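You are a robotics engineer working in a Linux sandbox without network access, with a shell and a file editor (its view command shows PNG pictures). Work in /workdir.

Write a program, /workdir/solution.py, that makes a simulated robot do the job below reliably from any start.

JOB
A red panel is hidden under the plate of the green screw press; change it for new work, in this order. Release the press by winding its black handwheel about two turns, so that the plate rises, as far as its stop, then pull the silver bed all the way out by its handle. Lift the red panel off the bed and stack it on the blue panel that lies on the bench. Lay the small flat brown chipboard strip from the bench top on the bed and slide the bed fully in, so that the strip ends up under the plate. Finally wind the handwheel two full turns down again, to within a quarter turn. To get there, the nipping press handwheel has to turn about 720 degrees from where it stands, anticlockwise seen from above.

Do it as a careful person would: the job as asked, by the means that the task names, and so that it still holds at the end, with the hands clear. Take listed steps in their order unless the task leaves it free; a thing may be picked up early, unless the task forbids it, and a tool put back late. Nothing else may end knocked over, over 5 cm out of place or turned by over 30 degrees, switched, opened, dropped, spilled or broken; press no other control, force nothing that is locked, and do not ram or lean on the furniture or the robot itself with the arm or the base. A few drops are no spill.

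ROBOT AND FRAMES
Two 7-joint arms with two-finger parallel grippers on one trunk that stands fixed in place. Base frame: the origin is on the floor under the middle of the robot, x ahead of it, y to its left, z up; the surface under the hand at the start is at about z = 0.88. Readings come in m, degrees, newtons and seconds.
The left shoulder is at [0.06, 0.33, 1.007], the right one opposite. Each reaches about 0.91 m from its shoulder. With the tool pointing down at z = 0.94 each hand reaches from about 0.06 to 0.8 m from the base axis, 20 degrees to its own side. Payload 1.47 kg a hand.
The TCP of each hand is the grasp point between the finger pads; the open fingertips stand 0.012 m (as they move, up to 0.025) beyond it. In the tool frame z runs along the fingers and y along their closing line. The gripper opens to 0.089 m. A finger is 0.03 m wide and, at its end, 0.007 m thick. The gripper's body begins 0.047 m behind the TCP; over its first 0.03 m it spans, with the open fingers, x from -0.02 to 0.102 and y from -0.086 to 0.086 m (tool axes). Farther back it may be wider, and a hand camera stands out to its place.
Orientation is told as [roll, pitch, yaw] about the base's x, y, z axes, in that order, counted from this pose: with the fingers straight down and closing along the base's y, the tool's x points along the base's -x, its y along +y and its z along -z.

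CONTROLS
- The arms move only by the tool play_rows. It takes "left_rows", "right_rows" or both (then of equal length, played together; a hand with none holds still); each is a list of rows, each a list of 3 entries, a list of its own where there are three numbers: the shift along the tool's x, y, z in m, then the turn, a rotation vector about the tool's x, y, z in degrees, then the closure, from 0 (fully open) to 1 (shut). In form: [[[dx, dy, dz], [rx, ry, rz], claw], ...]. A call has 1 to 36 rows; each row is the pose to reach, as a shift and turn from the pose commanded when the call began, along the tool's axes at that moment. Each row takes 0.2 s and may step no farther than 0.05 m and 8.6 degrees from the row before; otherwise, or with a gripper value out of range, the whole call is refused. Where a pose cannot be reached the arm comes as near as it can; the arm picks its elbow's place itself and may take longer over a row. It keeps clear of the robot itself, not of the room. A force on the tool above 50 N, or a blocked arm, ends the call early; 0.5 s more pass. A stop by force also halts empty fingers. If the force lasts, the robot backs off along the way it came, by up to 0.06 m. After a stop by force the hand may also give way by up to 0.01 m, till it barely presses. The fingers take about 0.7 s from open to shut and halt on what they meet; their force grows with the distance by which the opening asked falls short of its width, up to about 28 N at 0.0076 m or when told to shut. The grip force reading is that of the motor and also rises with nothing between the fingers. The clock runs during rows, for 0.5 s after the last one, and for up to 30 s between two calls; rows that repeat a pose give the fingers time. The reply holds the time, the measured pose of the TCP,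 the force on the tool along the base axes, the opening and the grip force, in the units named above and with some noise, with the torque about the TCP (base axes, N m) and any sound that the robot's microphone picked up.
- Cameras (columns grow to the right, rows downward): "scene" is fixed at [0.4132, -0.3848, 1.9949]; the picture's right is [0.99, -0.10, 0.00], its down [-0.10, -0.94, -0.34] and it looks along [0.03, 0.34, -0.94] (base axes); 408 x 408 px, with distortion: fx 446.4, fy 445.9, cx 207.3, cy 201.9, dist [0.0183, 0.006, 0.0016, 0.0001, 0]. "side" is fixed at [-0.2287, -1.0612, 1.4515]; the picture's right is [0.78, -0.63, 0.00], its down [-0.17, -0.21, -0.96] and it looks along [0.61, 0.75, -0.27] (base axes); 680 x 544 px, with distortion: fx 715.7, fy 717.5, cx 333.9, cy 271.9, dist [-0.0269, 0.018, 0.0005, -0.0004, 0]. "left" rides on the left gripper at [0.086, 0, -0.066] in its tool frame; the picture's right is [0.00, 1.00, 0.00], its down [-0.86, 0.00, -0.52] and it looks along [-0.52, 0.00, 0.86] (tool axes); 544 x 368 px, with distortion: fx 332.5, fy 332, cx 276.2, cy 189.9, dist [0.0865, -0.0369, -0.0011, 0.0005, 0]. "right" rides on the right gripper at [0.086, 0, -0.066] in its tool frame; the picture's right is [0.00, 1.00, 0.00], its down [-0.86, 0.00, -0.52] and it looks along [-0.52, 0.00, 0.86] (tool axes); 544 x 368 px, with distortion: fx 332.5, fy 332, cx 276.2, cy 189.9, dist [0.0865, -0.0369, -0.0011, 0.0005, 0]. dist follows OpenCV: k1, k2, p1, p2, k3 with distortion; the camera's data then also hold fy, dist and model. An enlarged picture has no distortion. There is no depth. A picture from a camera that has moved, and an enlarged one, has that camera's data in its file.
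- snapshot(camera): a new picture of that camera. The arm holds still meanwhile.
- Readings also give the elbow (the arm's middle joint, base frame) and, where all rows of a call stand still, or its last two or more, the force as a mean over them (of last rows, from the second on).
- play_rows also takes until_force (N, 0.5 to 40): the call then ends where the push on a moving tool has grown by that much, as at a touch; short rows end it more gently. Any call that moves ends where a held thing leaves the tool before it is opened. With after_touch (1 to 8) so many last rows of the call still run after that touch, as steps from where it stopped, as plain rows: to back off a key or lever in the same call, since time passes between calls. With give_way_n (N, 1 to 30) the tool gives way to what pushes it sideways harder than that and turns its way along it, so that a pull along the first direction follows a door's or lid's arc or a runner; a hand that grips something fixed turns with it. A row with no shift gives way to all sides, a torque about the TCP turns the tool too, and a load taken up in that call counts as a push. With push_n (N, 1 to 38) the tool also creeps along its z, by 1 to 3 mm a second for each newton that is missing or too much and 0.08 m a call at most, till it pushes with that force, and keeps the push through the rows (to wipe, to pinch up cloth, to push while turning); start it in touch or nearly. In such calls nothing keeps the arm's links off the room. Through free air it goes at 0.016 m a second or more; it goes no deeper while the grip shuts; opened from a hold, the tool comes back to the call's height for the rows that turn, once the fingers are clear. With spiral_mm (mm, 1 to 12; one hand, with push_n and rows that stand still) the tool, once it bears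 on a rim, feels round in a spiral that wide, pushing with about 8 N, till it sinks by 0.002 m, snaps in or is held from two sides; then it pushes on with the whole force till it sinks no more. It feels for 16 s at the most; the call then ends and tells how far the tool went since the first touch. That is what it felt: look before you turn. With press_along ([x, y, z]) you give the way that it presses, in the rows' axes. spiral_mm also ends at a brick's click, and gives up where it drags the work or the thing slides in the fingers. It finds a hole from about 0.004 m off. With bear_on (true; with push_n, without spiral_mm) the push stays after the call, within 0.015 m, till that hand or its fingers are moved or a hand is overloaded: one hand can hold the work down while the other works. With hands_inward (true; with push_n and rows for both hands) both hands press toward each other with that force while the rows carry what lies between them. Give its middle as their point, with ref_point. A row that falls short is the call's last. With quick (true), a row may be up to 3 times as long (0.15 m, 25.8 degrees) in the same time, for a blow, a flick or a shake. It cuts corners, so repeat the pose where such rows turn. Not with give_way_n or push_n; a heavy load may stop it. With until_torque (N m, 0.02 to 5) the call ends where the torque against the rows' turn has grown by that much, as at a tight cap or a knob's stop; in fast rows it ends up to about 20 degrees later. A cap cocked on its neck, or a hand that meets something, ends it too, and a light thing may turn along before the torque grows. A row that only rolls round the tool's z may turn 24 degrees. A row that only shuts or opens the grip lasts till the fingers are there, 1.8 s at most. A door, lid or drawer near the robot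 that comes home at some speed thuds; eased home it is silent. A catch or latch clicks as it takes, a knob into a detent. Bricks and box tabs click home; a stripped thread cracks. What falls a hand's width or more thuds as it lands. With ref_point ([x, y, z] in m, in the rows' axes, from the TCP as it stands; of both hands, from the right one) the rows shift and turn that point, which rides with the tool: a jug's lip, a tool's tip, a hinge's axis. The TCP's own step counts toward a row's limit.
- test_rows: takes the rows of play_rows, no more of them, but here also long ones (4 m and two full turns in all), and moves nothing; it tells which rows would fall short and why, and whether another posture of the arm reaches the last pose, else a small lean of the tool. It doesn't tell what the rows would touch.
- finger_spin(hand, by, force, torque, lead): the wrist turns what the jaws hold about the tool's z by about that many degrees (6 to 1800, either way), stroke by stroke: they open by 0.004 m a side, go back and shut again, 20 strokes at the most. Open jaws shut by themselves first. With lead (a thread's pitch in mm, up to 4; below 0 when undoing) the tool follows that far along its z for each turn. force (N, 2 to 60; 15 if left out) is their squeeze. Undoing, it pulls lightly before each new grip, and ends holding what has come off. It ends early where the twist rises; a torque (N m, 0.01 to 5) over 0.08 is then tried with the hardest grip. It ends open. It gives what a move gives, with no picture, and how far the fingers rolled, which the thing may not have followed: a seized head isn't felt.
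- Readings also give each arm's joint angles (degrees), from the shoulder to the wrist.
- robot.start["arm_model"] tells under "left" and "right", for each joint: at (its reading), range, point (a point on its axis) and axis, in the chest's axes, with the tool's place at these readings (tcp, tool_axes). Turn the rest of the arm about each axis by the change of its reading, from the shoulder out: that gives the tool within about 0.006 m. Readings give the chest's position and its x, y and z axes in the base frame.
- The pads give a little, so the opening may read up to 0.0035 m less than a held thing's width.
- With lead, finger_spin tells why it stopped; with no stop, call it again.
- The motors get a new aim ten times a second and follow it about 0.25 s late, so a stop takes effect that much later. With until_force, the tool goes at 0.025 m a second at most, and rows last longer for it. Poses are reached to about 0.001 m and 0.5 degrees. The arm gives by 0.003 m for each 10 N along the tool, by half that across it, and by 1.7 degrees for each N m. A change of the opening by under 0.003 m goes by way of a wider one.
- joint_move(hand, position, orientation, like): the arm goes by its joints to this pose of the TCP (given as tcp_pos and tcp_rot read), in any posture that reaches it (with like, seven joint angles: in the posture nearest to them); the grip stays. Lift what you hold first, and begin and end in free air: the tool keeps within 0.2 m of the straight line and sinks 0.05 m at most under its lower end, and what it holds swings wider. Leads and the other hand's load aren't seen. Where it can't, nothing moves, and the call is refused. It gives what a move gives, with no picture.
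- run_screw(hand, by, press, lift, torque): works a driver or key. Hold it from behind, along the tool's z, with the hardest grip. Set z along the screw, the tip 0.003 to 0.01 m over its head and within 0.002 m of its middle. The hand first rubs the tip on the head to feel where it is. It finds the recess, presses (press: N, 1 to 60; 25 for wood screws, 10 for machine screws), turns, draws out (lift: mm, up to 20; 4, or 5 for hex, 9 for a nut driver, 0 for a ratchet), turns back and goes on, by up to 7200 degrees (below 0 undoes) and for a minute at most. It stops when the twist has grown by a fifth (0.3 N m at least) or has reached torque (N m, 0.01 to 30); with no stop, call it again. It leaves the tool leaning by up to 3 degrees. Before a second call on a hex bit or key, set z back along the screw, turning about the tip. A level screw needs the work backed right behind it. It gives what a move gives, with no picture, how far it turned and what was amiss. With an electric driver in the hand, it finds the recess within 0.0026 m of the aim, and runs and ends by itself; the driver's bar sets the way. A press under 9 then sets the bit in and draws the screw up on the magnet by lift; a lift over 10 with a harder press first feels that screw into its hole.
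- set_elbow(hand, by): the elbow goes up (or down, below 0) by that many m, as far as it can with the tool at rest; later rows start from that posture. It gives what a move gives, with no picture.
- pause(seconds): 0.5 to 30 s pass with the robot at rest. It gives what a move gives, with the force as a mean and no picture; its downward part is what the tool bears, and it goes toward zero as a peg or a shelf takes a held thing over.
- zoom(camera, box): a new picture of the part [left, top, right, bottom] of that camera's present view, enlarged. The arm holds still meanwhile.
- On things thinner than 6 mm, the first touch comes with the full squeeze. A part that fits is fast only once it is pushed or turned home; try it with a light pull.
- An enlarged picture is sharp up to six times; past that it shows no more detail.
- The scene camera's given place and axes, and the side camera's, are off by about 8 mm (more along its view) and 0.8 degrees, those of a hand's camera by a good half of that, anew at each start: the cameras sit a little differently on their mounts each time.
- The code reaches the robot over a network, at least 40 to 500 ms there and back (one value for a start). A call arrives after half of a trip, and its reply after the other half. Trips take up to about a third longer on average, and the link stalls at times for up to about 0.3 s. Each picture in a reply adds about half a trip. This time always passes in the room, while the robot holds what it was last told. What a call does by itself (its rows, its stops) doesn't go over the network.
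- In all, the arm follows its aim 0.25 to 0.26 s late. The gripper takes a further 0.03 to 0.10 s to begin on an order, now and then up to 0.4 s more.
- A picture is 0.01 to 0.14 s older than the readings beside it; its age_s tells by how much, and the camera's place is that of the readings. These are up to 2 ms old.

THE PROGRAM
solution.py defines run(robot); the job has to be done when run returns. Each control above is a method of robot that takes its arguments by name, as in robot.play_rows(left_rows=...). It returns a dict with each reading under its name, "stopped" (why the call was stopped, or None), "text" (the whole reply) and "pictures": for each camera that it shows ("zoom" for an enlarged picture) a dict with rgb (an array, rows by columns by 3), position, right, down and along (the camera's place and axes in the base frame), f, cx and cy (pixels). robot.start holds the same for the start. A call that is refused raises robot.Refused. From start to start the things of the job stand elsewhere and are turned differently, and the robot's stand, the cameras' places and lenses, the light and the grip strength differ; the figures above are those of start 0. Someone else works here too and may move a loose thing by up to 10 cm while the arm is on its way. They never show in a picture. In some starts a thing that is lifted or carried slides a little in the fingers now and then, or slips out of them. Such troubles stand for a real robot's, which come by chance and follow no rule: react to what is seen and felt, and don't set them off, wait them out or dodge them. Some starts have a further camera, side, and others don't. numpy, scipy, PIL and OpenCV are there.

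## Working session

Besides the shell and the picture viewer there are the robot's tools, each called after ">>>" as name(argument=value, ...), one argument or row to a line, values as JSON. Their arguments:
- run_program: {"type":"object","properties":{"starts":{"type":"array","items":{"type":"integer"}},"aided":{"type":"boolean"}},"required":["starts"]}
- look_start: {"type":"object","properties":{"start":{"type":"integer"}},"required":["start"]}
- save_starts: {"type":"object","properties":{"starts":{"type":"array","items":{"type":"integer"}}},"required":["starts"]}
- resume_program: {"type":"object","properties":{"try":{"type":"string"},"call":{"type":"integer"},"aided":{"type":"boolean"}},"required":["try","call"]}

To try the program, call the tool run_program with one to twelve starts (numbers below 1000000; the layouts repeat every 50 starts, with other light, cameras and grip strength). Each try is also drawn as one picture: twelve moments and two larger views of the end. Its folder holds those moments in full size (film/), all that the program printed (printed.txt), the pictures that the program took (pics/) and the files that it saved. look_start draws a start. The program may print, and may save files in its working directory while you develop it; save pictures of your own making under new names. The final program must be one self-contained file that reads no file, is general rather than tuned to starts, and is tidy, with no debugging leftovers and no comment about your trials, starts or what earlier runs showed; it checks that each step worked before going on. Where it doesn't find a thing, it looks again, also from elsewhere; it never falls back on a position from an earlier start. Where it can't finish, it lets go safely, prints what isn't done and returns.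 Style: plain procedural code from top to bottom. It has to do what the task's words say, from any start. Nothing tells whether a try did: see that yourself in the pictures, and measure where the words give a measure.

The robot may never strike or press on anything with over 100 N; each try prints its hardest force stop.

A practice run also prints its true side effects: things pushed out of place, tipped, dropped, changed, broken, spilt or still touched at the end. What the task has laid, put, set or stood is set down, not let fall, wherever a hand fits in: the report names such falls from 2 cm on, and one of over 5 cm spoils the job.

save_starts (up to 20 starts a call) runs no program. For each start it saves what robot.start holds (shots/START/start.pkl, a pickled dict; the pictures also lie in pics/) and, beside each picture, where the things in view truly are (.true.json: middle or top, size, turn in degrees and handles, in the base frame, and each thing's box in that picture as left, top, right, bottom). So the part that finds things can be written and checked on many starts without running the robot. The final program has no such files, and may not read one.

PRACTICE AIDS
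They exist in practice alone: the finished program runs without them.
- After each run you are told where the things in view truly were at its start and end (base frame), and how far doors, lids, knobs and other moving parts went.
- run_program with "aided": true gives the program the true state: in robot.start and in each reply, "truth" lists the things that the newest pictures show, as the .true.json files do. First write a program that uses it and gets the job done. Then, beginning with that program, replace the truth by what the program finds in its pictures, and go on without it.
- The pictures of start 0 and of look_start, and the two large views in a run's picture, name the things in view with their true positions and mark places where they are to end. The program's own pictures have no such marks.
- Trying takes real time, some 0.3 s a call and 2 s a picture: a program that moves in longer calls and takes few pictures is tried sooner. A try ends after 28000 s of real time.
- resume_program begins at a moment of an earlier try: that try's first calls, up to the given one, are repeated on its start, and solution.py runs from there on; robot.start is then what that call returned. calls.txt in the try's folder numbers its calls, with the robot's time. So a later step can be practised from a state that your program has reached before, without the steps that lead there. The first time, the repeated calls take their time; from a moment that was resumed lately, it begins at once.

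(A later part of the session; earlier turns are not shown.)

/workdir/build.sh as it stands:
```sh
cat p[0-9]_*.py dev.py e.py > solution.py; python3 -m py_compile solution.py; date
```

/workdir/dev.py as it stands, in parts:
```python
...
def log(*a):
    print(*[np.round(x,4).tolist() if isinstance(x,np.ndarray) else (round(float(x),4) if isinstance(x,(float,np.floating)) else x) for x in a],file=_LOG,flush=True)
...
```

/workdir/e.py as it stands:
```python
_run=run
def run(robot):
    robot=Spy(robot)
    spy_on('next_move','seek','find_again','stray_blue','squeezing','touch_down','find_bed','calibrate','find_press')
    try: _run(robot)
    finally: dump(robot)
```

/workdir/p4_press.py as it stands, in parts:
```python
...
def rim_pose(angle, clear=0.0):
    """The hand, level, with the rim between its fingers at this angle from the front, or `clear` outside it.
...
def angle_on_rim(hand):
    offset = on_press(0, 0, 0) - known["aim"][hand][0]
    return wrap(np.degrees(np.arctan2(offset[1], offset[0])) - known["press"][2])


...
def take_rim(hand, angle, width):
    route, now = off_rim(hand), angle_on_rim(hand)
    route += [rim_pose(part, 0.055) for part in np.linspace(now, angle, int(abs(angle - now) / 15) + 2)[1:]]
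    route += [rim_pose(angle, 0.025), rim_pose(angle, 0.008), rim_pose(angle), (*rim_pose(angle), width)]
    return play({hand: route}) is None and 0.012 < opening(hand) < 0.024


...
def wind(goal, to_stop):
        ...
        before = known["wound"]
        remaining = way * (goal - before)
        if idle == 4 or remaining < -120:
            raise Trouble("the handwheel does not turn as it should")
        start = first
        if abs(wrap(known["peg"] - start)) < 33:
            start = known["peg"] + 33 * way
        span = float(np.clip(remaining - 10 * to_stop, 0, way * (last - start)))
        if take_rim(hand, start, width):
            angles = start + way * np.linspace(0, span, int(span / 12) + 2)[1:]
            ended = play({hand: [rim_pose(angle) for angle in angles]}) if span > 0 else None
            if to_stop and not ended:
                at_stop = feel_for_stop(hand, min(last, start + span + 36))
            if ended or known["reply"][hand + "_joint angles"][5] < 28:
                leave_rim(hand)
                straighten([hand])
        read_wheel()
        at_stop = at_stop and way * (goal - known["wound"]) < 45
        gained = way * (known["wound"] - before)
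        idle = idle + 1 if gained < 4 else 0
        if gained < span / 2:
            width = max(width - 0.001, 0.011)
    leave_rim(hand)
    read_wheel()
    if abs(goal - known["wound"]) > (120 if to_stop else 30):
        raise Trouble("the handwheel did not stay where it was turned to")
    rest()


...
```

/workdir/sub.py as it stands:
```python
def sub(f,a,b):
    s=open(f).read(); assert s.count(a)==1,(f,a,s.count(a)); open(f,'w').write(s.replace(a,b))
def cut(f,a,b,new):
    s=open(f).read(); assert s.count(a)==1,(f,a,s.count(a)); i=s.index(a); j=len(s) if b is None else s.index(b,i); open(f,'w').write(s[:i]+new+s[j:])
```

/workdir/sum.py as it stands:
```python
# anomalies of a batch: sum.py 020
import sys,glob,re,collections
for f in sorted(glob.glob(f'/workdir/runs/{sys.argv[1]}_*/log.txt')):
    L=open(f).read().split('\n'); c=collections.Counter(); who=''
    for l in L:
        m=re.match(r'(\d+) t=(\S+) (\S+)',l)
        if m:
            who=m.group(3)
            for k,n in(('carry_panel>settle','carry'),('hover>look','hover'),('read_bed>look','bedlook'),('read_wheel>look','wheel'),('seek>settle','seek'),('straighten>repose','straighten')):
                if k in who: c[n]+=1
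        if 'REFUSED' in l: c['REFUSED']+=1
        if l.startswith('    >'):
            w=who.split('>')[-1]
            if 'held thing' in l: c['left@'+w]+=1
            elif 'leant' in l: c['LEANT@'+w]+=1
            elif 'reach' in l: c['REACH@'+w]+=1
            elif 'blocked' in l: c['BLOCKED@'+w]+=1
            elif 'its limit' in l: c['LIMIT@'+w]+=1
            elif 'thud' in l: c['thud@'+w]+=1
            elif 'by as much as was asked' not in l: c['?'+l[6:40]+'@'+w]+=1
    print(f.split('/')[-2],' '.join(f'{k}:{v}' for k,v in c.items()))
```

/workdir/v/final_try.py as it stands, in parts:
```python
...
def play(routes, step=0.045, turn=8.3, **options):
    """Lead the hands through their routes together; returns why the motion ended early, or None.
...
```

```bash
cd /workdir; python3 - <<'E'
from sub import *
sub('p4_press.py','''        if take_rim(hand, start, width):
            angles = start + way * np.linspace(0, span, int(span / 12) + 2)[1:]
            ended = play({hand: [rim_pose(angle) for angle in angles]}) if span > 0 else None
''','''        stroke = 0.0
        if take_rim(hand, start, width):
            angles = start + way * np.linspace(0, span, int(span / 12) + 2)[1:]
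            ended = play({hand: [rim_pose(angle) for angle in angles]}) if span > 0 else None
            stroke = way * (angle_on_rim(hand) - start)
''')
sub('p4_press.py','''        if gained < span / 2:
''','''        if stroke > 5 and gained < stroke / 2:
''')
E
sh build.sh
python3 - <<'E'
# how the wheel follows the hand in each stroke
import re,glob,numpy as np
R=[]
for f in sorted(glob.glob('/workdir/runs/02[4578]_*/log.txt')):
    L=open(f).read().split('\n'); prev=None; g=None; early=False; p0=p1=None
    for l in L:
        m=re.search(r'p=\[([-\d.]+),([-\d.]+),([-\d.]+)\].* g=([\d.]+)',l)
        if 'take_rim' in l and m: p0=np.array(m.groups(),float); early=False; p1=None
        elif re.search(r'press>wind  ',l) and m: p1=np.array(m.groups(),float)
        elif 'feel_for_stop' in l: p1=None
        elif 'left the tool' in l: early=True
        elif 'true wheel' in l:
            w=float(l.split()[2])
            if prev is not None and p1 is not None:
                went=2*np.degrees(np.arcsin(np.linalg.norm((p1-p0)[:2])/2/.102)); R.append((went,abs(w-prev),p0[3],early))
            prev=w; p1=None
R=np.array(R); print(len(R)); ok=R[:,0]>5
print('ratio pct',np.percentile(R[ok,1]/R[ok,0],[0,1,5,50,100]).round(2))
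for lo,hi in((0,8),(8,10),(10,12),(12,14),(14,17),(17,40)):
    s=ok&(R[:,2]>=lo)&(R[:,2]<hi); print(lo,hi,s.sum(),R[s,3].mean().round(2) if s.any() else '',np.percentile(R[s,1]/R[s,0],[0,50]).round(2) if s.any() else '')
E
```

```text
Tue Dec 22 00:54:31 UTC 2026
598
ratio pct [0.   0.   0.   1.04 1.13]
0 8 30 0.4 [0.76 1.03]
8 10 112 0.45 [0.   1.03]
10 12 187 0.22 [0.   1.04]
12 14 113 0.3 [0.   1.03]
14 17 136 0.11 [0.   1.05]
17 40 20 0.1 [0.   1.05]
```

>>> run_program(
  starts=[125,126,127,128,129,150,158,161,163,166,168,172],
  aided=true,
)

```text
start 125: the program ran to its end; ended at 541 s after 253 calls; force stops 0; side effects: none; picture: runs/029_start125/film.png
truly, at the start (base frame, m): nipping press handwheel middle [0.783, 0.02, 1.146], turned to 719.6 degrees (shut 0.0, open 1080.0); nipping press bed middle [0.757, 0.02, 0.917], slid to 0.0 (shut 0.0, open 0.15); paper-faced lid panel middle [0.795, 0.02, 0.927], turned -90.0 degrees; paper-faced lid panel middle [0.549, -0.171, 0.885], turned -173.0 degrees; chipboard offcut middle [0.564, 0.288, 0.882], turned 67.0 degrees
truly, at the end (base frame, m): nipping press handwheel middle [0.783, 0.02, 1.146], turned to 719.9 degrees (shut 0.0, open 1080.0); nipping press bed middle [0.757, 0.02, 0.917], slid to -0.0 (shut 0.0, open 0.15); paper-faced lid panel middle [0.537, -0.222, 0.895], turned -173.0 degrees; paper-faced lid panel middle [0.537, -0.222, 0.885], turned -172.0 degrees; chipboard offcut middle [0.793, 0.019, 0.925], turned 0.0 degrees; foil press switch middle [0.733, 0.385, 1.108], turned to -8.0 degrees (shut -8.0, open 8.0); foil press dial middle [0.728, 0.462, 1.108], turned to -60.0 degrees (shut -60.0, open 60.0); foil press lever middle [0.83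, 0.333, 1.26], turned to -0.0 degrees (shut 0.0, open 60.0); sanding block middle [0.67, -0.42, 0.895], turned 0.0 degrees; hot foil head middle [0.795, 0.424, 1.008], slid to -0.0 (shut 0.0, open 0.04)
truly, parts that move: nipping press handwheel turns from 0 (shut) to 1080 (open) degrees: 719.6 at the start, -0 to 719.9 on the way, 719.9 at the end; nipping press bed slides from 0 (shut) to 150 (open) mm: 0 at the start, 0 to 150 on the way, -0 at the end; foil press switch turns from -8 (shut) to 8 (open) degrees: -8 at the start, -8 to -8 on the way, -8 at the end; foil press dial turns from -60 (shut) to 60 (open) degrees: -60 at the start, -60 to -60 on the way, -60 at the end; foil press lever turns from 0 (shut) to 60 (open) degrees: -0 at the start, -0 to -0 on the way, -0 at the end; hot foil head slides from 0 (shut) to 40 (open) mm: -0 at the start, -0 to -0 on the way, -0 at the end; panels drawer slides from 0 (shut) to 340 (open) mm: 0 at the start, 0 to 0 on the way, 0 at the end; nipping press platen slides from 0 (shut) to 27 (open) mm: 18 at the start, 0 to 18 on the way, 18 at the end
The job is done.

start 126: the program ran to its end; ended at 570 s after 259 calls; force stops 0; side effects: none; picture: runs/029_start126/film.png
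truly, at the start (base frame, m): nipping press handwheel middle [0.733, 0.02, 1.146], turned to 719.6 degrees (shut 0.0, open 1080.0); nipping press bed middle [0.707, 0.02, 0.917], slid to 0.0 (shut 0.0, open 0.15); paper-faced lid panel middle [0.476, 0.03, 0.885], turned 161.0 degrees; chipboard offcut middle [0.423, 0.383, 0.882], turned -2.0 degrees
truly, at the end (base frame, m): nipping press handwheel middle [0.733, 0.02, 1.146], turned to 718.9 degrees (shut 0.0, open 1080.0); nipping press bed middle [0.707, 0.02, 0.917], slid to 0.0 (shut 0.0, open 0.15); paper-faced lid panel middle [0.477, 0.029, 0.895], turned -19.0 degrees; paper-faced lid panel middle [0.476, 0.03, 0.885], turned 161.0 degrees; chipboard offcut middle [0.745, 0.02, 0.925], turned 0.0 degrees; foil press switch middle [0.683, 0.385, 1.108], turned to -8.0 degrees (shut -8.0, open 8.0); foil press dial middle [0.678, 0.462, 1.108], turned to -60.0 degrees (shut -60.0, open 60.0); foil press lever middle [0.78, 0.333, 1.26], turned to -0.0 degrees (shut 0.0, open 60.0); paper-faced lid panel middle [0.595, 0.24, 0.885], turned 0.0 degrees; sanding block middle [0.62, -0.42, 0.895], turned 0.0 degrees; hot foil head middle [0.745, 0.424, 1.008], slid to -0.0 (shut 0.0, open 0.04); paste brush middle [0.68, -0.335, 0.888], turned 0.0 degrees; foil press bed middle [0.707, 0.43, 0.917], slid to 0.0 (shut 0.0, open 0.15); empty tape core middle [0.595, -0.53, 0.889], turned -90.0 degrees
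truly, parts that move: nipping press handwheel turns from 0 (shut) to 1080 (open) degrees: 719.6 at the start, -0 to 719.6 on the way, 718.9 at the end; nipping press bed slides from 0 (shut) to 150 (open) mm: 0 at the start, 0 to 150 on the way, 0 at the end; foil press switch turns from -8 (shut) to 8 (open) degrees: -8 at the start, -8 to -8 on the way, -8 at the end; foil press dial turns from -60 (shut) to 60 (open) degrees: -60 at the start, -60 to -60 on the way, -60 at the end; foil press lever turns from 0 (shut) to 60 (open) degrees: -0 at the start, -0 to -0 on the way, -0 at the end; hot foil head slides from 0 (shut) to 40 (open) mm: -0 at the start, -0 to -0 on the way, -0 at the end; foil press bed slides from 0 (shut) to 150 (open) mm: 0 at the start, 0 to 0 on the way, 0 at the end; nipping press platen slides from 0 (shut) to 27 (open) mm: 18 at the start, 0 to 18 on the way, 18 at the end
The job is done.

start 127: the program ran to its end; ended at 624 s after 271 calls; force stops 0; side effects: none; picture: runs/029_start127/film.png
truly, at the start (base frame, m): nipping press handwheel middle [0.733, -0.03, 1.146], turned to 719.6 degrees (shut 0.0, open 1080.0); nipping press bed middle [0.707, -0.03, 0.917], slid to 0.0 (shut 0.0, open 0.15); paper-faced lid panel middle [0.508, -0.114, 0.885], turned -87.0 degrees; chipboard offcut middle [0.315, 0.387, 0.882], turned -110.0 degrees
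truly, at the end (base frame, m): nipping press handwheel middle [0.733, -0.03, 1.146], turned to 721.5 degrees (shut 0.0, open 1080.0); nipping press bed middle [0.707, -0.03, 0.917], slid to -0.0 (shut 0.0, open 0.15); paper-faced lid panel middle [0.509, -0.115, 0.895], turned -87.0 degrees; paper-faced lid panel middle [0.508, -0.114, 0.885], turned -87.0 degrees; chipboard offcut middle [0.745, -0.031, 0.925], turned -180.0 degrees; foil press switch middle [0.683, 0.335, 1.108], turned to -8.0 degrees (shut -8.0, open 8.0); foil press dial middle [0.678, 0.412, 1.108], turned to -60.0 degrees (shut -60.0, open 60.0); foil press lever middle [0.78, 0.283, 1.26], turned to -0.0 degrees (shut 0.0, open 60.0); hot foil head middle [0.745, 0.374, 1.008], slid to -0.0 (shut 0.0, open 0.04); paper-faced lid panel middle [0.621, 0.19, 0.885], turned 0.0 degrees; sanding block middle [0.62, -0.47, 0.895], turned 0.0 degrees; foil press bed middle [0.707, 0.38, 0.917], slid to 0.0 (shut 0.0, open 0.15); paste brush middle [0.68, -0.385, 0.888], turned 0.0 degrees
truly, parts that move: nipping press handwheel turns from 0 (shut) to 1080 (open) degrees: 719.6 at the start, -0 to 721.5 on the way, 721.5 at the end; nipping press bed slides from 0 (shut) to 150 (open) mm: 0 at the start, 0 to 150 on the way, -0 at the end; foil press switch turns from -8 (shut) to 8 (open) degrees: -8 at the start, -8 to -8 on the way, -8 at the end; foil press dial turns from -60 (shut) to 60 (open) degrees: -60 at the start, -60 to -60 on the way, -60 at the end; foil press lever turns from 0 (shut) to 60 (open) degrees: -0 at the start, -0 to -0 on the way, -0 at the end; hot foil head slides from 0 (shut) to 40 (open) mm: -0 at the start, -0 to -0 on the way, -0 at the end; foil press bed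 slides from 0 (shut) to 150 (open) mm: 0 at the start, 0 to 0 on the way, 0 at the end; nipping press platen slides from 0 (shut) to 27 (open) mm: 18 at the start, 0 to 18 on the way, 18 at the end
The job is done.

start 128: the program ran to its end; ended at 556 s after 271 calls; force stops 0; side effects: none; picture: runs/029_start128/film.png
truly, at the start (base frame, m): nipping press handwheel middle [0.733, -0.03, 1.146], turned to 719.6 degrees (shut 0.0, open 1080.0); nipping press bed middle [0.707, -0.03, 0.917], slid to 0.0 (shut 0.0, open 0.15); paper-faced lid panel middle [0.333, -0.161, 0.885], turned -114.0 degrees; chipboard offcut middle [0.349, 0.369, 0.882], turned -22.0 degrees
truly, at the end (base frame, m): nipping press handwheel middle [0.733, -0.031, 1.146], turned to 718.3 degrees (shut 0.0, open 1080.0); nipping press bed middle [0.707, -0.03, 0.917], slid to 0.0 (shut 0.0, open 0.15); paper-faced lid panel middle [0.333, -0.161, 0.895], turned -116.0 degrees; paper-faced lid panel middle [0.333, -0.161, 0.885], turned -114.0 degrees; chipboard offcut middle [0.744, -0.03, 0.925], turned 0.0 degrees; foil press switch middle [0.683, 0.335, 1.108], turned to -8.0 degrees (shut -8.0, open 8.0); foil press dial middle [0.678, 0.412, 1.108], turned to -60.0 degrees (shut -60.0, open 60.0); foil press lever middle [0.78, 0.283, 1.26], turned to -0.0 degrees (shut 0.0, open 60.0); hot foil head middle [0.745, 0.374, 1.008], slid to -0.0 (shut 0.0, open 0.04); paper-faced lid panel middle [0.625, 0.19, 0.885], turned 0.0 degrees; sanding block middle [0.62, -0.47, 0.895], turned 0.0 degrees; foil press bed middle [0.707, 0.38, 0.917], slid to 0.0 (shut 0.0, open 0.15); paste brush middle [0.68, -0.385, 0.888], turned 0.0 degrees
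truly, parts that move: nipping press handwheel turns from 0 (shut) to 1080 (open) degrees: 719.6 at the start, -0 to 719.6 on the way, 718.3 at the end; nipping press bed slides from 0 (shut) to 150 (open) mm: 0 at the start, 0 to 150 on the way, 0 at the end; foil press switch turns from -8 (shut) to 8 (open) degrees: -8 at the start, -8 to -8 on the way, -8 at the end; foil press dial turns from -60 (shut) to 60 (open) degrees: -60 at the start, -60 to -60 on the way, -60 at the end; foil press lever turns from 0 (shut) to 60 (open) degrees: -0 at the start, -0 to -0 on the way, -0 at the end; hot foil head slides from 0 (shut) to 40 (open) mm: -0 at the start, -0 to -0 on the way, -0 at the end; foil press bed slides from 0 (shut) to 150 (open) mm: 0 at the start, 0 to 0 on the way, 0 at the end; nipping press platen slides from 0 (shut) to 27 (open) mm: 18 at the start, 0 to 18 on the way, 18 at the end
The job is done.

start 129: the program ran to its end; ended at 965 s after 384 calls; force stops 0; side effects: none; picture: runs/029_start129/film.png
truly, at the start (base frame, m): nipping press handwheel middle [0.733, -0.03, 1.146], turned to 719.6 degrees (shut 0.0, open 1080.0); nipping press bed middle [0.707, -0.03, 0.917], slid to 0.0 (shut 0.0, open 0.15); paper-faced lid panel middle [0.352, -0.28, 0.885], turned 77.0 degrees; chipboard offcut middle [0.297, 0.347, 0.882], turned 133.0 degrees
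truly, at the end (base frame, m): nipping press handwheel middle [0.733, -0.03, 1.146], turned to 0.0 degrees (shut 0.0, open 1080.0); nipping press bed middle [0.557, -0.03, 0.917], slid to 0.15 (shut 0.0, open 0.15); paper-faced lid panel middle [0.353, -0.281, 0.895], turned -104.0 degrees; paper-faced lid panel middle [0.352, -0.28, 0.885], turned 77.0 degrees; chipboard offcut middle [0.501, 0.09, 0.904], turned 179.0 degrees; nipping press bed plate top [0.595, -0.03, 0.922], turned -90.0 degrees; foil press switch middle [0.683, 0.335, 1.108], turned to -8.0 degrees (shut -8.0, open 8.0); foil press dial middle [0.678, 0.412, 1.108], turned to -60.0 degrees (shut -60.0, open 60.0); foil press lever middle [0.78, 0.283, 1.26], turned to -0.0 degrees (shut 0.0, open 60.0); paper-faced lid panel middle [0.574, 0.19, 0.885], turned 0.0 degrees; hot foil head middle [0.745, 0.374, 1.008], slid to -0.0 (shut 0.0, open 0.04); sanding block middle [0.62, -0.47, 0.895], turned 0.0 degrees; foil press bed middle [0.707, 0.38, 0.917], slid to 0.0 (shut 0.0, open 0.15); paste brush middle [0.68, -0.385, 0.888], turned 0.0 degrees
truly, parts that move: nipping press handwheel turns from 0 (shut) to 1080 (open) degrees: 719.6 at the start, -0 to 719.6 on the way, 0 at the end; nipping press bed slides from 0 (shut) to 150 (open) mm: 0 at the start, 0 to 150 on the way, 150 at the end; foil press switch turns from -8 (shut) to 8 (open) degrees: -8 at the start, -8 to -8 on the way, -8 at the end; foil press dial turns from -60 (shut) to 60 (open) degrees: -60 at the start, -60 to -60 on the way, -60 at the end; foil press lever turns from 0 (shut) to 60 (open) degrees: -0 at the start, -0 to -0 on the way, -0 at the end; hot foil head slides from 0 (shut) to 40 (open) mm: -0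 at the start, -0 to -0 on the way, -0 at the end; foil press bed slides from 0 (shut) to 150 (open) mm: 0 at the start, 0 to 0 on the way, 0 at the end; nipping press platen slides from 0 (shut) to 27 (open) mm: 18 at the start, 0 to 18 on the way, 0 at the end
Setback while trying to lay the strip on the bed: the strip does not come to lie on the bed
Setback while trying to lay the strip on the bed: the strip does not come to lie on the bed
Setback while trying to lay the strip on the bed: the strip does not come to lie on the bed
Setback while trying to lay the strip on the bed: the strip does not come to lie on the bed
Not done: lay the strip on the bed; slide the bed in; wind the handwheel two turns down; see that the red panel is still on the blue one

start 150: the program ran to its end; ended at 593 s after 260 calls; force stops 0; side effects: none; picture: runs/029_start150/film.png
truly, at the start (base frame, m): nipping press handwheel middle [0.783, 0.02, 1.146], turned to 719.6 degrees (shut 0.0, open 1080.0); nipping press bed middle [0.757, 0.02, 0.917], slid to 0.0 (shut 0.0, open 0.15); paper-faced lid panel middle [0.795, 0.02, 0.927], turned -90.0 degrees; paper-faced lid panel middle [0.372, -0.268, 0.885], turned -29.0 degrees; chipboard offcut middle [0.561, 0.107, 0.882], turned 32.0 degrees
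truly, at the end (base frame, m): nipping press handwheel middle [0.783, 0.019, 1.146], turned to 714.6 degrees (shut 0.0, open 1080.0); nipping press bed middle [0.757, 0.02, 0.917], slid to -0.0 (shut 0.0, open 0.15); paper-faced lid panel middle [0.397, -0.219, 0.895], turned 153.0 degrees; paper-faced lid panel middle [0.396, -0.22, 0.885], turned -26.0 degrees; chipboard offcut middle [0.794, 0.018, 0.925], turned 0.0 degrees; sanding block middle [0.67, -0.42, 0.895], turned 0.0 degrees
truly, parts that move: nipping press handwheel turns from 0 (shut) to 1080 (open) degrees: 719.6 at the start, 0 to 719.6 on the way, 714.6 at the end; nipping press bed slides from 0 (shut) to 150 (open) mm: 0 at the start, 0 to 150 on the way, -0 at the end; hot foil head slides from 0 (shut) to 40 (open) mm: -0 at the start, -0 to -0 on the way, -0 at the end; foil press lever turns from 0 (shut) to 60 (open) degrees: -0 at the start, -0 to -0 on the way, -0 at the end; foil press switch turns from -8 (shut) to 8 (open) degrees: -8 at the start, -8 to -8 on the way, -8 at the end; panels drawer slides from 0 (shut) to 340 (open) mm: 0 at the start, 0 to 0 on the way, 0 at the end; nipping press platen slides from 0 (shut) to 27 (open) mm: 18 at the start, 0 to 18 on the way, 17.9 at the end; tape drawer slides from 0 (shut) to 340 (open) mm: 0 at the start, 0 to 0 on the way, 0 at the end
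The job is done.

start 158: the program ran to its end; ended at 594 s after 237 calls; force stops 0; side effects: none; picture: runs/029_start158/film.png
truly, at the start (base frame, m): nipping press handwheel middle [0.733, 0.02, 1.146], turned to 719.6 degrees (shut 0.0, open 1080.0); nipping press bed middle [0.707, 0.02, 0.917], slid to 0.0 (shut 0.0, open 0.15); paper-faced lid panel middle [0.745, 0.02, 0.927], turned -90.0 degrees; paper-faced lid panel middle [0.407, -0.358, 0.885], turned 136.0 degrees; chipboard offcut middle [0.567, 0.075, 0.882], turned 24.0 degrees; nipping press bed plate top [0.745, 0.02, 0.922], turned -90.0 degrees; foil press dial middle [0.678, 0.462, 1.108], turned to -60.0 degrees (shut -60.0, open 60.0)
truly, at the end (base frame, m): nipping press handwheel middle [0.733, 0.02, 1.146], turned to 720.0 degrees (shut 0.0, open 1080.0); nipping press bed middle [0.707, 0.02, 0.917], slid to -0.0 (shut 0.0, open 0.15); paper-faced lid panel middle [0.408, -0.357, 0.895], turned -44.0 degrees; paper-faced lid panel middle [0.407, -0.358, 0.885], turned 136.0 degrees; chipboard offcut middle [0.745, 0.02, 0.925], turned 0.0 degrees; foil press switch middle [0.683, 0.385, 1.108], turned to -8.0 degrees (shut -8.0, open 8.0); foil press dial middle [0.678, 0.462, 1.108], turned to -60.0 degrees (shut -60.0, open 60.0); foil press lever middle [0.78, 0.333, 1.26], turned to -0.0 degrees (shut 0.0, open 60.0); sanding block middle [0.62, -0.42, 0.895], turned 0.0 degrees; hot foil head middle [0.745, 0.424, 1.008], slid to -0.0 (shut 0.0, open 0.04); paper-faced lid panel middle [0.679, 0.24, 0.885], turned 0.0 degrees; paste brush middle [0.68, -0.335, 0.888], turned 0.0 degrees; foil press bed middle [0.707, 0.43, 0.917], slid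 to 0.0 (shut 0.0, open 0.15); empty tape core middle [0.595, -0.53, 0.889], turned -90.0 degrees
truly, parts that move: nipping press handwheel turns from 0 (shut) to 1080 (open) degrees: 719.6 at the start, -0 to 720 on the way, 720 at the end; nipping press bed slides from 0 (shut) to 150 (open) mm: 0 at the start, 0 to 150 on the way, -0 at the end; foil press dial turns from -60 (shut) to 60 (open) degrees: -60 at the start, -60 to -60 on the way, -60 at the end; foil press switch turns from -8 (shut) to 8 (open) degrees: -8 at the start, -8 to -8 on the way, -8 at the end; foil press lever turns from 0 (shut) to 60 (open) degrees: -0 at the start, -0 to -0 on the way, -0 at the end; hot foil head slides from 0 (shut) to 40 (open) mm: -0 at the start, -0 to -0 on the way, -0 at the end; foil press bed slides from 0 (shut) to 150 (open) mm: 0 at the start, 0 to 0 on the way, 0 at the end; nipping press platen slides from 0 (shut) to 27 (open) mm: 18 at the start, 0 to 18 on the way, 18 at the end
The job is done.

start 161: the program ran to its end; ended at 505 s after 226 calls; force stops 0; side effects: none; picture: runs/029_start161/film.png
truly, at the start (base frame, m): nipping press handwheel middle [0.783, 0.02, 1.146], turned to 719.6 degrees (shut 0.0, open 1080.0); nipping press bed middle [0.757, 0.02, 0.917], slid to 0.0 (shut 0.0, open 0.15); paper-faced lid panel middle [0.795, 0.02, 0.927], turned -90.0 degrees; paper-faced lid panel middle [0.535, -0.241, 0.885], turned -90.0 degrees; chipboard offcut middle [0.456, 0.075, 0.882], turned 25.0 degrees
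truly, at the end (base frame, m): nipping press handwheel middle [0.783, 0.02, 1.146], turned to 720.7 degrees (shut 0.0, open 1080.0); nipping press bed middle [0.757, 0.02, 0.917], slid to -0.0 (shut 0.0, open 0.15); paper-faced lid panel middle [0.536, -0.241, 0.895], turned -91.0 degrees; paper-faced lid panel middle [0.535, -0.241, 0.885], turned -90.0 degrees; chipboard offcut middle [0.795, 0.02, 0.925], turned 0.0 degrees; foil press switch middle [0.733, 0.385, 1.108], turned to -8.0 degrees (shut -8.0, open 8.0); foil press dial middle [0.728, 0.462, 1.108], turned to -60.0 degrees (shut -60.0, open 60.0); paper-faced lid panel middle [0.638, 0.24, 0.885], turned 0.0 degrees; foil press lever middle [0.83, 0.333, 1.26], turned to -0.0 degrees (shut 0.0, open 60.0); sanding block middle [0.67, -0.42, 0.895], turned 0.0 degrees; hot foil head middle [0.795, 0.424, 1.008], slid to -0.0 (shut 0.0, open 0.04)
truly, parts that move: nipping press handwheel turns from 0 (shut) to 1080 (open) degrees: 719.6 at the start, -0 to 720.7 on the way, 720.7 at the end; nipping press bed slides from 0 (shut) to 150 (open) mm: 0 at the start, 0 to 150 on the way, -0 at the end; foil press switch turns from -8 (shut) to 8 (open) degrees: -8 at the start, -8 to -8 on the way, -8 at the end; foil press dial turns from -60 (shut) to 60 (open) degrees: -60 at the start, -60 to -60 on the way, -60 at the end; foil press lever turns from 0 (shut) to 60 (open) degrees: -0 at the start, -0 to -0 on the way, -0 at the end; hot foil head slides from 0 (shut) to 40 (open) mm: -0 at the start, -0 to -0 on the way, -0 at the end; panels drawer slides from 0 (shut) to 340 (open) mm: 0 at the start, 0 to 0 on the way, 0 at the end; nipping press platen slides from 0 (shut) to 27 (open) mm: 18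 at the start, 0 to 18 on the way, 18 at the end
The job is done.

start 163: the program ran to its end; ended at 663 s after 273 calls; force stops 0; side effects: none; picture: runs/029_start163/film.png
truly, at the start (base frame, m): nipping press handwheel middle [0.783, 0.02, 1.146], turned to 719.6 degrees (shut 0.0, open 1080.0); nipping press bed middle [0.757, 0.02, 0.917], slid to 0.0 (shut 0.0, open 0.15); paper-faced lid panel middle [0.509, 0.046, 0.885], turned 75.0 degrees; chipboard offcut middle [0.404, 0.377, 0.882], turned -136.0 degrees
truly, at the end (base frame, m): nipping press handwheel middle [0.783, 0.019, 1.146], turned to 716.8 degrees (shut 0.0, open 1080.0); nipping press bed middle [0.757, 0.02, 0.917], slid to -0.0 (shut 0.0, open 0.15); paper-faced lid panel middle [0.487, -0.005, 0.895], turned -104.0 degrees; paper-faced lid panel middle [0.485, -0.004, 0.885], turned 76.0 degrees; chipboard offcut middle [0.794, 0.019, 0.925], turned -180.0 degrees; foil press switch middle [0.733, 0.385, 1.108], turned to -8.0 degrees (shut -8.0, open 8.0); foil press dial middle [0.728, 0.462, 1.108], turned to -60.0 degrees (shut -60.0, open 60.0); foil press lever middle [0.83, 0.333, 1.26], turned to -0.0 degrees (shut 0.0, open 60.0); sanding block middle [0.67, -0.42, 0.895], turned 0.0 degrees
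truly, parts that move: nipping press handwheel turns from 0 (shut) to 1080 (open) degrees: 719.6 at the start, -0 to 719.6 on the way, 716.8 at the end; nipping press bed slides from 0 (shut) to 150 (open) mm: 0 at the start, 0 to 150 on the way, -0 at the end; foil press switch turns from -8 (shut) to 8 (open) degrees: -8 at the start, -8 to -8 on the way, -8 at the end; foil press dial turns from -60 (shut) to 60 (open) degrees: -60 at the start, -60 to -60 on the way, -60 at the end; foil press lever turns from 0 (shut) to 60 (open) degrees: -0 at the start, -0 to -0 on the way, -0 at the end; hot foil head slides from 0 (shut) to 40 (open) mm: -0 at the start, -0 to -0 on the way, -0 at the end; panels drawer slides from 0 (shut) to 340 (open) mm: 0 at the start, 0 to 0 on the way, 0 at the end; nipping press platen slides from 0 (shut) to 27 (open) mm: 18 at the start, 0 to 18 on the way, 17.9 at the end
The job is done.

start 166: the program ran to its end; ended at 515 s after 237 calls; force stops 0; side effects: none; picture: runs/029_start166/film.png
truly, at the start (base frame, m): nipping press handwheel middle [0.733, 0.02, 1.146], turned to 719.6 degrees (shut 0.0, open 1080.0); nipping press bed middle [0.707, 0.02, 0.917], slid to 0.0 (shut 0.0, open 0.15); paper-faced lid panel middle [0.494, 0.041, 0.885], turned -103.0 degrees; chipboard offcut middle [0.42, 0.219, 0.882], turned 70.0 degrees
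truly, at the end (base frame, m): nipping press handwheel middle [0.733, 0.019, 1.146], turned to 717.8 degrees (shut 0.0, open 1080.0); nipping press bed middle [0.707, 0.02, 0.917], slid to -0.0 (shut 0.0, open 0.15); paper-faced lid panel middle [0.492, 0.041, 0.895], turned -104.0 degrees; paper-faced lid panel middle [0.494, 0.041, 0.885], turned -103.0 degrees; chipboard offcut middle [0.747, 0.025, 0.925], turned 0.0 degrees; foil press switch middle [0.683, 0.385, 1.108], turned to -8.0 degrees (shut -8.0, open 8.0); foil press dial middle [0.678, 0.462, 1.108], turned to -60.0 degrees (shut -60.0, open 60.0); foil press lever middle [0.78, 0.333, 1.26], turned to -0.0 degrees (shut 0.0, open 60.0); paper-faced lid panel middle [0.62, 0.24, 0.885], turned 0.0 degrees; sanding block middle [0.62, -0.42, 0.895], turned 0.0 degrees; hot foil head middle [0.745, 0.424, 1.008], slid to -0.0 (shut 0.0, open 0.04); paste brush middle [0.68, -0.335, 0.888], turned 0.0 degrees; foil press bed middle [0.707, 0.43, 0.917], slid to 0.0 (shut 0.0, open 0.15); empty tape core middle [0.595, -0.53, 0.889], turned -90.0 degrees
truly, parts that move: nipping press handwheel turns from 0 (shut) to 1080 (open) degrees: 719.6 at the start, -0 to 719.6 on the way, 717.8 at the end; nipping press bed slides from 0 (shut) to 150 (open) mm: 0 at the start, 0 to 150 on the way, -0 at the end; foil press switch turns from -8 (shut) to 8 (open) degrees: -8 at the start, -8 to -8 on the way, -8 at the end; foil press dial turns from -60 (shut) to 60 (open) degrees: -60 at the start, -60 to -60 on the way, -60 at the end; foil press lever turns from 0 (shut) to 60 (open) degrees: -0 at the start, -0 to -0 on the way, -0 at the end; hot foil head slides from 0 (shut) to 40 (open) mm: -0 at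 the start, -0 to -0 on the way, -0 at the end; foil press bed slides from 0 (shut) to 150 (open) mm: 0 at the start, 0 to 0 on the way, 0 at the end; nipping press platen slides from 0 (shut) to 27 (open) mm: 18 at the start, 0 to 18 on the way, 17.9 at the end
The job is done.

start 168: the program ran to its end; ended at 616 s after 248 calls; force stops 0; side effects: none; picture: runs/029_start168/film.png
truly, at the start (base frame, m): nipping press handwheel middle [0.783, 0.07, 1.146], turned to 719.6 degrees (shut 0.0, open 1080.0); nipping press bed middle [0.757, 0.07, 0.917], slid to 0.0 (shut 0.0, open 0.15); paper-faced lid panel middle [0.488, 0.047, 0.885], turned 176.0 degrees; chipboard offcut middle [0.426, 0.408, 0.882], turned 10.0 degrees
truly, at the end (base frame, m): nipping press handwheel middle [0.783, 0.069, 1.146], turned to 715.0 degrees (shut 0.0, open 1080.0); nipping press bed middle [0.757, 0.07, 0.917], slid to -0.0 (shut 0.0, open 0.15); paper-faced lid panel middle [0.491, 0.047, 0.895], turned -4.0 degrees; paper-faced lid panel middle [0.488, 0.047, 0.885], turned 176.0 degrees; chipboard offcut middle [0.796, 0.071, 0.925], turned 0.0 degrees; foil press switch middle [0.733, 0.435, 1.108], turned to -8.0 degrees (shut -8.0, open 8.0); foil press dial middle [0.728, 0.512, 1.108], turned to -60.0 degrees (shut -60.0, open 60.0); sanding block middle [0.67, -0.37, 0.895], turned 0.0 degrees; foil press lever middle [0.83, 0.383, 1.26], turned to -0.0 degrees (shut 0.0, open 60.0); empty tape core middle [0.645, -0.48, 0.889], turned -90.0 degrees
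truly, parts that move: nipping press handwheel turns from 0 (shut) to 1080 (open) degrees: 719.6 at the start, -0 to 719.6 on the way, 715 at the end; nipping press bed slides from 0 (shut) to 150 (open) mm: 0 at the start, 0 to 150 on the way, -0 at the end; foil press switch turns from -8 (shut) to 8 (open) degrees: -8 at the start, -8 to -8 on the way, -8 at the end; foil press dial turns from -60 (shut) to 60 (open) degrees: -60 at the start, -60 to -60 on the way, -60 at the end; foil press lever turns from 0 (shut) to 60 (open) degrees: -0 at the start, -0 to -0 on the way, -0 at the end; panels drawer slides from 0 (shut) to 340 (open) mm: 0 at the start, 0 to 0 on the way, 0 at the end; nipping press platen slides from 0 (shut) to 27 (open) mm: 18 at the start, 0 to 18 on the way, 17.9 at the end; tape drawer slides from 0 (shut) to 340 (open) mm: 0 at the start, 0 to 0 on the way, 0 at the end
The job is done.

start 172: the program ran to its end; ended at 590 s after 274 calls; force stops 0; side effects: none; picture: runs/029_start172/film.png
truly, at the start (base frame, m): nipping press handwheel middle [0.733, -0.03, 1.146], turned to 719.6 degrees (shut 0.0, open 1080.0); nipping press bed middle [0.707, -0.03, 0.917], slid to 0.0 (shut 0.0, open 0.15); paper-faced lid panel middle [0.495, -0.194, 0.885], turned 154.0 degrees; chipboard offcut middle [0.36, 0.053, 0.882], turned -180.0 degrees
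truly, at the end (base frame, m): nipping press handwheel middle [0.733, -0.031, 1.146], turned to 717.5 degrees (shut 0.0, open 1080.0); nipping press bed middle [0.707, -0.03, 0.917], slid to -0.0 (shut 0.0, open 0.15); paper-faced lid panel middle [0.491, -0.096, 0.895], turned 170.0 degrees; paper-faced lid panel middle [0.491, -0.095, 0.885], turned 156.0 degrees; chipboard offcut middle [0.748, -0.03, 0.925], turned -180.0 degrees; foil press switch middle [0.683, 0.335, 1.108], turned to -8.0 degrees (shut -8.0, open 8.0); foil press dial middle [0.678, 0.412, 1.108], turned to -60.0 degrees (shut -60.0, open 60.0); foil press lever middle [0.78, 0.283, 1.26], turned to -0.0 degrees (shut 0.0, open 60.0); paper-faced lid panel middle [0.572, 0.19, 0.885], turned 0.0 degrees; hot foil head middle [0.745, 0.374, 1.008], slid to -0.0 (shut 0.0, open 0.04); sanding block middle [0.62, -0.47, 0.895], turned 0.0 degrees; foil press bed middle [0.707, 0.38, 0.917], slid to 0.0 (shut 0.0, open 0.15); paste brush middle [0.68, -0.385, 0.888], turned 0.0 degrees
truly, parts that move: nipping press handwheel turns from 0 (shut) to 1080 (open) degrees: 719.6 at the start, -0 to 719.6 on the way, 717.5 at the end; nipping press bed slides from 0 (shut) to 150 (open) mm: 0 at the start, 0 to 150 on the way, -0 at the end; foil press switch turns from -8 (shut) to 8 (open) degrees: -8 at the start, -8 to -8 on the way, -8 at the end; foil press dial turns from -60 (shut) to 60 (open) degrees: -60 at the start, -60 to -60 on the way, -60 at the end; foil press lever turns from 0 (shut) to 60 (open) degrees: -0 at the start, -0 to -0 on the way, -0 at the end; hot foil head slides from 0 (shut) to 40 (open) mm: -0 at the start, -0 to -0 on the way, -0 at the end; foil press bed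 slides from 0 (shut) to 150 (open) mm: 0 at the start, 0 to 0 on the way, 0 at the end; nipping press platen slides from 0 (shut) to 27 (open) mm: 18 at the start, 0 to 18 on the way, 17.9 at the end
The job is done.
```

```bash
cd /workdir; python3 sum.py 029 | cut -c1-220; grep -n "TRUE chip\|lay_strip\|carry_strip\|touch_down\|draw_out\|find_again" runs/029_start129/log.txt | grep -v "seek>" | sed -n 1,60p | cut -c1-230
```

```text
029_start125 straighten:1 wheel:31 left@wind:9 seek:10 bedlook:4 carry:3 hover:1 thud@slide_bed:1
029_start126 straighten:1 wheel:29 left@wind:4 seek:11 bedlook:8 carry:2 hover:2 left@carry_strip:1
029_start127 straighten:3 wheel:30 left@wind:10 seek:13 bedlook:8 carry:2 hover:1
029_start128 straighten:1 wheel:33 left@wind:13 seek:10 bedlook:8 carry:2 hover:1
029_start129 straighten:2 wheel:18 left@wind:7 seek:36 bedlook:2 carry:1 hover:32 left@carry_strip:1
029_start150 straighten:1 wheel:29 left@wind:8 seek:11 hover:2 left@carry_strip:1 bedlook:4 carry:3
029_start158 straighten:4 wheel:29 left@wind:6 seek:10 hover:3 bedlook:4 carry:1
029_start161 straighten:1 wheel:30 left@wind:7 seek:9 hover:2 left@carry_strip:1 bedlook:4 carry:1
029_start163 straighten:2 wheel:27 seek:16 bedlook:8 carry:2 hover:2 left@carry_strip:1 thud@slide_bed:1 left@wind:3
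029_start166 straighten:1 wheel:27 left@wind:3 seek:10 bedlook:8 carry:2 hover:1
029_start168 straighten:1 wheel:27 left@wind:5 seek:12 bedlook:8 carry:2 hover:1 thud@slide_bed:1
029_start172 straighten:3 wheel:27 left@wind:5 seek:12 bedlook:10 carry:3 hover:1
5:    TRUE chipboard offcut [0.297, 0.347, 0.882] 133.0 0
160:  ## find_again 0.3s -> {middle=[0.5942,-0.0307,0.9324] yaw=89.975 slope=(0.000,0.000) clear=1.000 share=0.918}
161:  ## find_again 0.3s -> {middle=[0.5942,-0.0307,0.9324] yaw=89.975 slope=(0.000,0.000) clear=1.000 share=0.918}
162:  ## find_again 0.3s -> {middle=[0.5942,-0.0307,0.9324] yaw=89.975 slope=(0.000,0.000) clear=1.000 share=0.918}
192:136 t=286.0 carry_strip>hover   | l n=11 p=[0.2996,0.3462,0.9983] F=[0.3,-0.6,-0.2] w=0.0435 g=0.1 q=[33,-55,-26,149,-21,84,62] | r n=11 p=[0.4213,-0.2989,1.2193] F=[-1.0,-0.3,-0.2] w=0.0886 g=0.0 q=[-3,-36,5,116,2,75,2]
193:137 t=287.1 lay_strip>carry_strip>hover>settle pause {'seconds': 0.5}
194:138 t=None lay_strip>carry_strip>hover>look snapshot {'camera': 'left'}
195:  ## find_again 0.2s -> {middle=[0.2978,0.3477,0.8844] yaw=42.455 slope=(0.000,0.000) clear=0.851 share=1.000}
196:139 t=289.2 lay_strip>carry_strip   | l n=5 p=[0.3002,0.3465,0.9284] F=[0.0,0.7,-0.2] w=0.0435 g=0.1 q=[31,-54,-31,160,-26,72,63]
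197:140 t=290.4 carry_strip>touch_down  {'until_force': 5} | l n=3 p=[0.2993,0.3477,0.9132] F=[0.5,0.6,0.3] w=0.0435 g=0.1 q=[30,-54,-32,162,-27,69,62]
198:141 t=292.6 carry_strip>touch_down  {'until_force': 3} | l n=11 p=[0.2991,0.3487,0.9038] F=[0.3,0.6,1.1] w=0.0435 g=0.1 q=[30,-53,-33,163,-28,67,62]
200:  ## touch_down 0.0s -> -0.001
201:142 t=293.4 lay_strip>carry_strip   | l n=1 p=[0.2991,0.3483,0.9049] F=[0.2,-0.2,0.4] w=0.0435 g=0.0 q=[30,-53,-33,163,-28,67,62]
202:143 t=294.6 lay_strip>carry_strip>set_opening   | l n=1 p=[0.2992,0.3483,0.9052] F=[0.01,-0.06,0.49] w=0.0298 g=27.8 q=[30,-53,-32,163,-28,67,63]
203:144 t=296.1 lay_strip>carry_strip   | l n=4 p=[0.2998,0.3473,0.9319] F=[-0.6,0.4,0.2] w=0.0298 g=27.7 q=[30,-54,-30,159,-25,72,62]
204:145 t=302.2 lay_strip>carry_strip   | l n=35 p=[0.489,0.0839,0.9604] F=[-1.1,0.2,0.2] w=0.0176 g=0.0 q=[43,5,-14,111,1,63,118]
206:146 t=304.2 carry_strip>draw_back   | l n=7 p=[0.4887,0.0852,1.0116] F=[0.5,-0.4,0.2] w=0.0436 g=0.0 q=[43,3,-13,105,0,71,118]
210:    TRUE chipboard offcut [0.501, 0.09, 0.904] 179.0 40
213:151 t=319.9 carry_strip>hover   | l n=16 p=[0.5011,0.0935,0.9939] F=[-0.5,0.3,0.4] w=0.0441 g=0.0 q=[36,5,-9,106,1,68,118] | r n=16 p=[0.4201,-0.3008,1.2182] F=[0.1,0.1,0.4] w=0.0886 g=0.1 q=[-2,-37,5,116,2,75,2]
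214:152 t=321.0 lay_strip>carry_strip>hover>settle pause {'seconds': 0.5}
215:153 t=None lay_strip>carry_strip>hover>look snapshot {'camera': 'left'}
216:  ## find_again 0.3s -> None
222:158 t=337.5 carry_strip>hover   | l n=16 p=[0.5002,0.0943,0.9962] F=[0.1,-0.3,1.4] w=0.0442 g=0.0 q=[34,4,-6,106,0,69,119] | r n=16 p=[0.4209,-0.3018,1.2209] F=[-0.2,-0.8,0.3] w=0.0886 g=0.0 q=[-2,-36,5,115,2,76,2]
223:159 t=338.7 lay_strip>carry_strip>hover>settle pause {'seconds': 0.5}
224:160 t=None lay_strip>carry_strip>hover>look snapshot {'camera': 'left'}
225:  ## find_again 0.3s -> None
231:165 t=355.6 carry_strip>hover   | l n=16 p=[0.501,0.094,0.9943] F=[0.5,-0.1,0.6] w=0.0439 g=0.1 q=[30,5,-2,106,0,68,118] | r n=16 p=[0.4202,-0.3008,1.2203] F=[0.0,-0.6,-0.5] w=0.0886 g=0.0 q=[-2,-36,4,116,2,75,1]
232:166 t=356.7 lay_strip>carry_strip>hover>settle pause {'seconds': 0.5}
233:167 t=None lay_strip>carry_strip>hover>look snapshot {'camera': 'left'}
234:  ## find_again 0.3s -> None
240:172 t=373.8 carry_strip>hover   | l n=16 p=[0.4981,0.0929,0.9941] F=[0.5,-0.6,0.0] w=0.044 g=0.0 q=[27,4,0,107,0,68,118] | r n=16 p=[0.4183,-0.3015,1.2182] F=[0.6,0.1,0.6] w=0.0886 g=0.1 q=[-2,-37,4,117,2,75,2]
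241:173 t=374.9 lay_strip>carry_strip>hover>settle pause {'seconds': 0.5}
242:174 t=None lay_strip>carry_strip>hover>look snapshot {'camera': 'left'}
243:  ## find_again 0.4s -> None
249:179 t=393.1 carry_strip>hover   | l n=16 p=[0.5002,0.0942,0.9973] F=[0.5,-0.4,0.1] w=0.0441 g=0.0 q=[25,4,2,106,0,69,118] | r n=16 p=[0.4203,-0.2985,1.221] F=[-0.4,-0.8,-0.1] w=0.0886 g=0.0 q=[-3,-36,6,115,2,76,1]
250:180 t=394.2 lay_strip>carry_strip>hover>settle pause {'seconds': 0.5}
251:181 t=None lay_strip>carry_strip>hover>look snapshot {'camera': 'left'}
252:  ## find_again 0.3s -> None
258:186 t=413.6 carry_strip>hover   | l n=16 p=[0.5029,0.0944,0.9983] F=[-0.8,0.0,0.0] w=0.0437 g=0.0 q=[22,5,5,105,0,69,118] | r n=16 p=[0.4206,-0.3018,1.2214] F=[-0.3,0.3,-0.2] w=0.0886 g=0.1 q=[-3,-36,5,115,2,76,1]
259:187 t=414.7 lay_strip>carry_strip>hover>settle pause {'seconds': 0.5}
260:188 t=None lay_strip>carry_strip>hover>look snapshot {'camera': 'left'}
261:  ## find_again 0.3s -> None
267:193 t=431.0 carry_strip>hover   | l n=16 p=[0.5026,0.0965,0.9923] F=[0.3,-0.4,-0.1] w=0.044 g=0.0 q=[19,5,8,106,0,68,119] | r n=16 p=[0.4199,-0.2992,1.2209] F=[-0.3,0.3,-0.1] w=0.0886 g=0.0 q=[-3,-36,5,115,2,76,2]
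268:194 t=432.1 lay_strip>carry_strip>hover>settle pause {'seconds': 0.5}
269:195 t=None lay_strip>carry_strip>hover>look snapshot {'camera': 'left'}
270:  ## find_again 0.3s -> None
281:205 t=465.8 carry_strip>hover   | l n=16 p=[0.4995,0.0933,0.9945] F=[-0.1,-0.9,-0.8] w=0.0439 g=0.1 q=[20,4,7,106,0,68,118] | r n=16 p=[0.4201,-0.299,1.2215] F=[0.6,0.0,-0.6] w=0.0886 g=0.0 q=[-2,-37,5,115,2,75,2]
282:206 t=466.9 lay_strip>carry_strip>hover>settle pause {'seconds': 0.5}
283:207 t=None lay_strip>carry_strip>hover>look snapshot {'camera': 'left'}
284:  ## find_again 0.5s -> None
290:212 t=485.1 carry_strip>hover   | l n=16 p=[0.4977,0.0957,0.995] F=[0.5,-0.8,0.3] w=0.044 g=0.0 q=[17,4,11,107,0,68,120] | r n=16 p=[0.4202,-0.3012,1.2205] F=[-0.4,-0.8,-0.1] w=0.0886 g=0.0 q=[-3,-37,5,116,2,75,1]
291:213 t=486.3 lay_strip>carry_strip>hover>settle pause {'seconds': 0.5}
292:214 t=None lay_strip>carry_strip>hover>look snapshot {'camera': 'left'}
293:  ## find_again 0.3s -> None
299:219 t=508.9 carry_strip>hover   | l n=16 p=[0.5028,0.0931,0.9985] F=[-0.4,-0.2,-0.4] w=0.0437 g=0.0 q=[14,5,14,105,-1,69,119] | r n=16 p=[0.4192,-0.3008,1.2201] F=[-0.1,0.0,-0.5] w=0.0886 g=0.0 q=[-3,-37,5,116,2,75,1]
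300:220 t=510.1 lay_strip>carry_strip>hover>settle pause {'seconds': 0.5}
301:221 t=None lay_strip>carry_strip>hover>look snapshot {'camera': 'left'}
302:  ## find_again 0.6s -> None
308:226 t=530.3 carry_strip>hover   | l n=16 p=[0.4996,0.0904,0.9968] F=[-0.3,0.3,0.8] w=0.0435 g=0.1 q=[9,5,19,105,-1,69,121] | r n=16 p=[0.4201,-0.2998,1.2199] F=[0.1,-0.3,0.8] w=0.0886 g=0.1 q=[-2,-37,5,116,2,75,2]
309:227 t=531.5 lay_strip>carry_strip>hover>settle pause {'seconds': 0.5}
```

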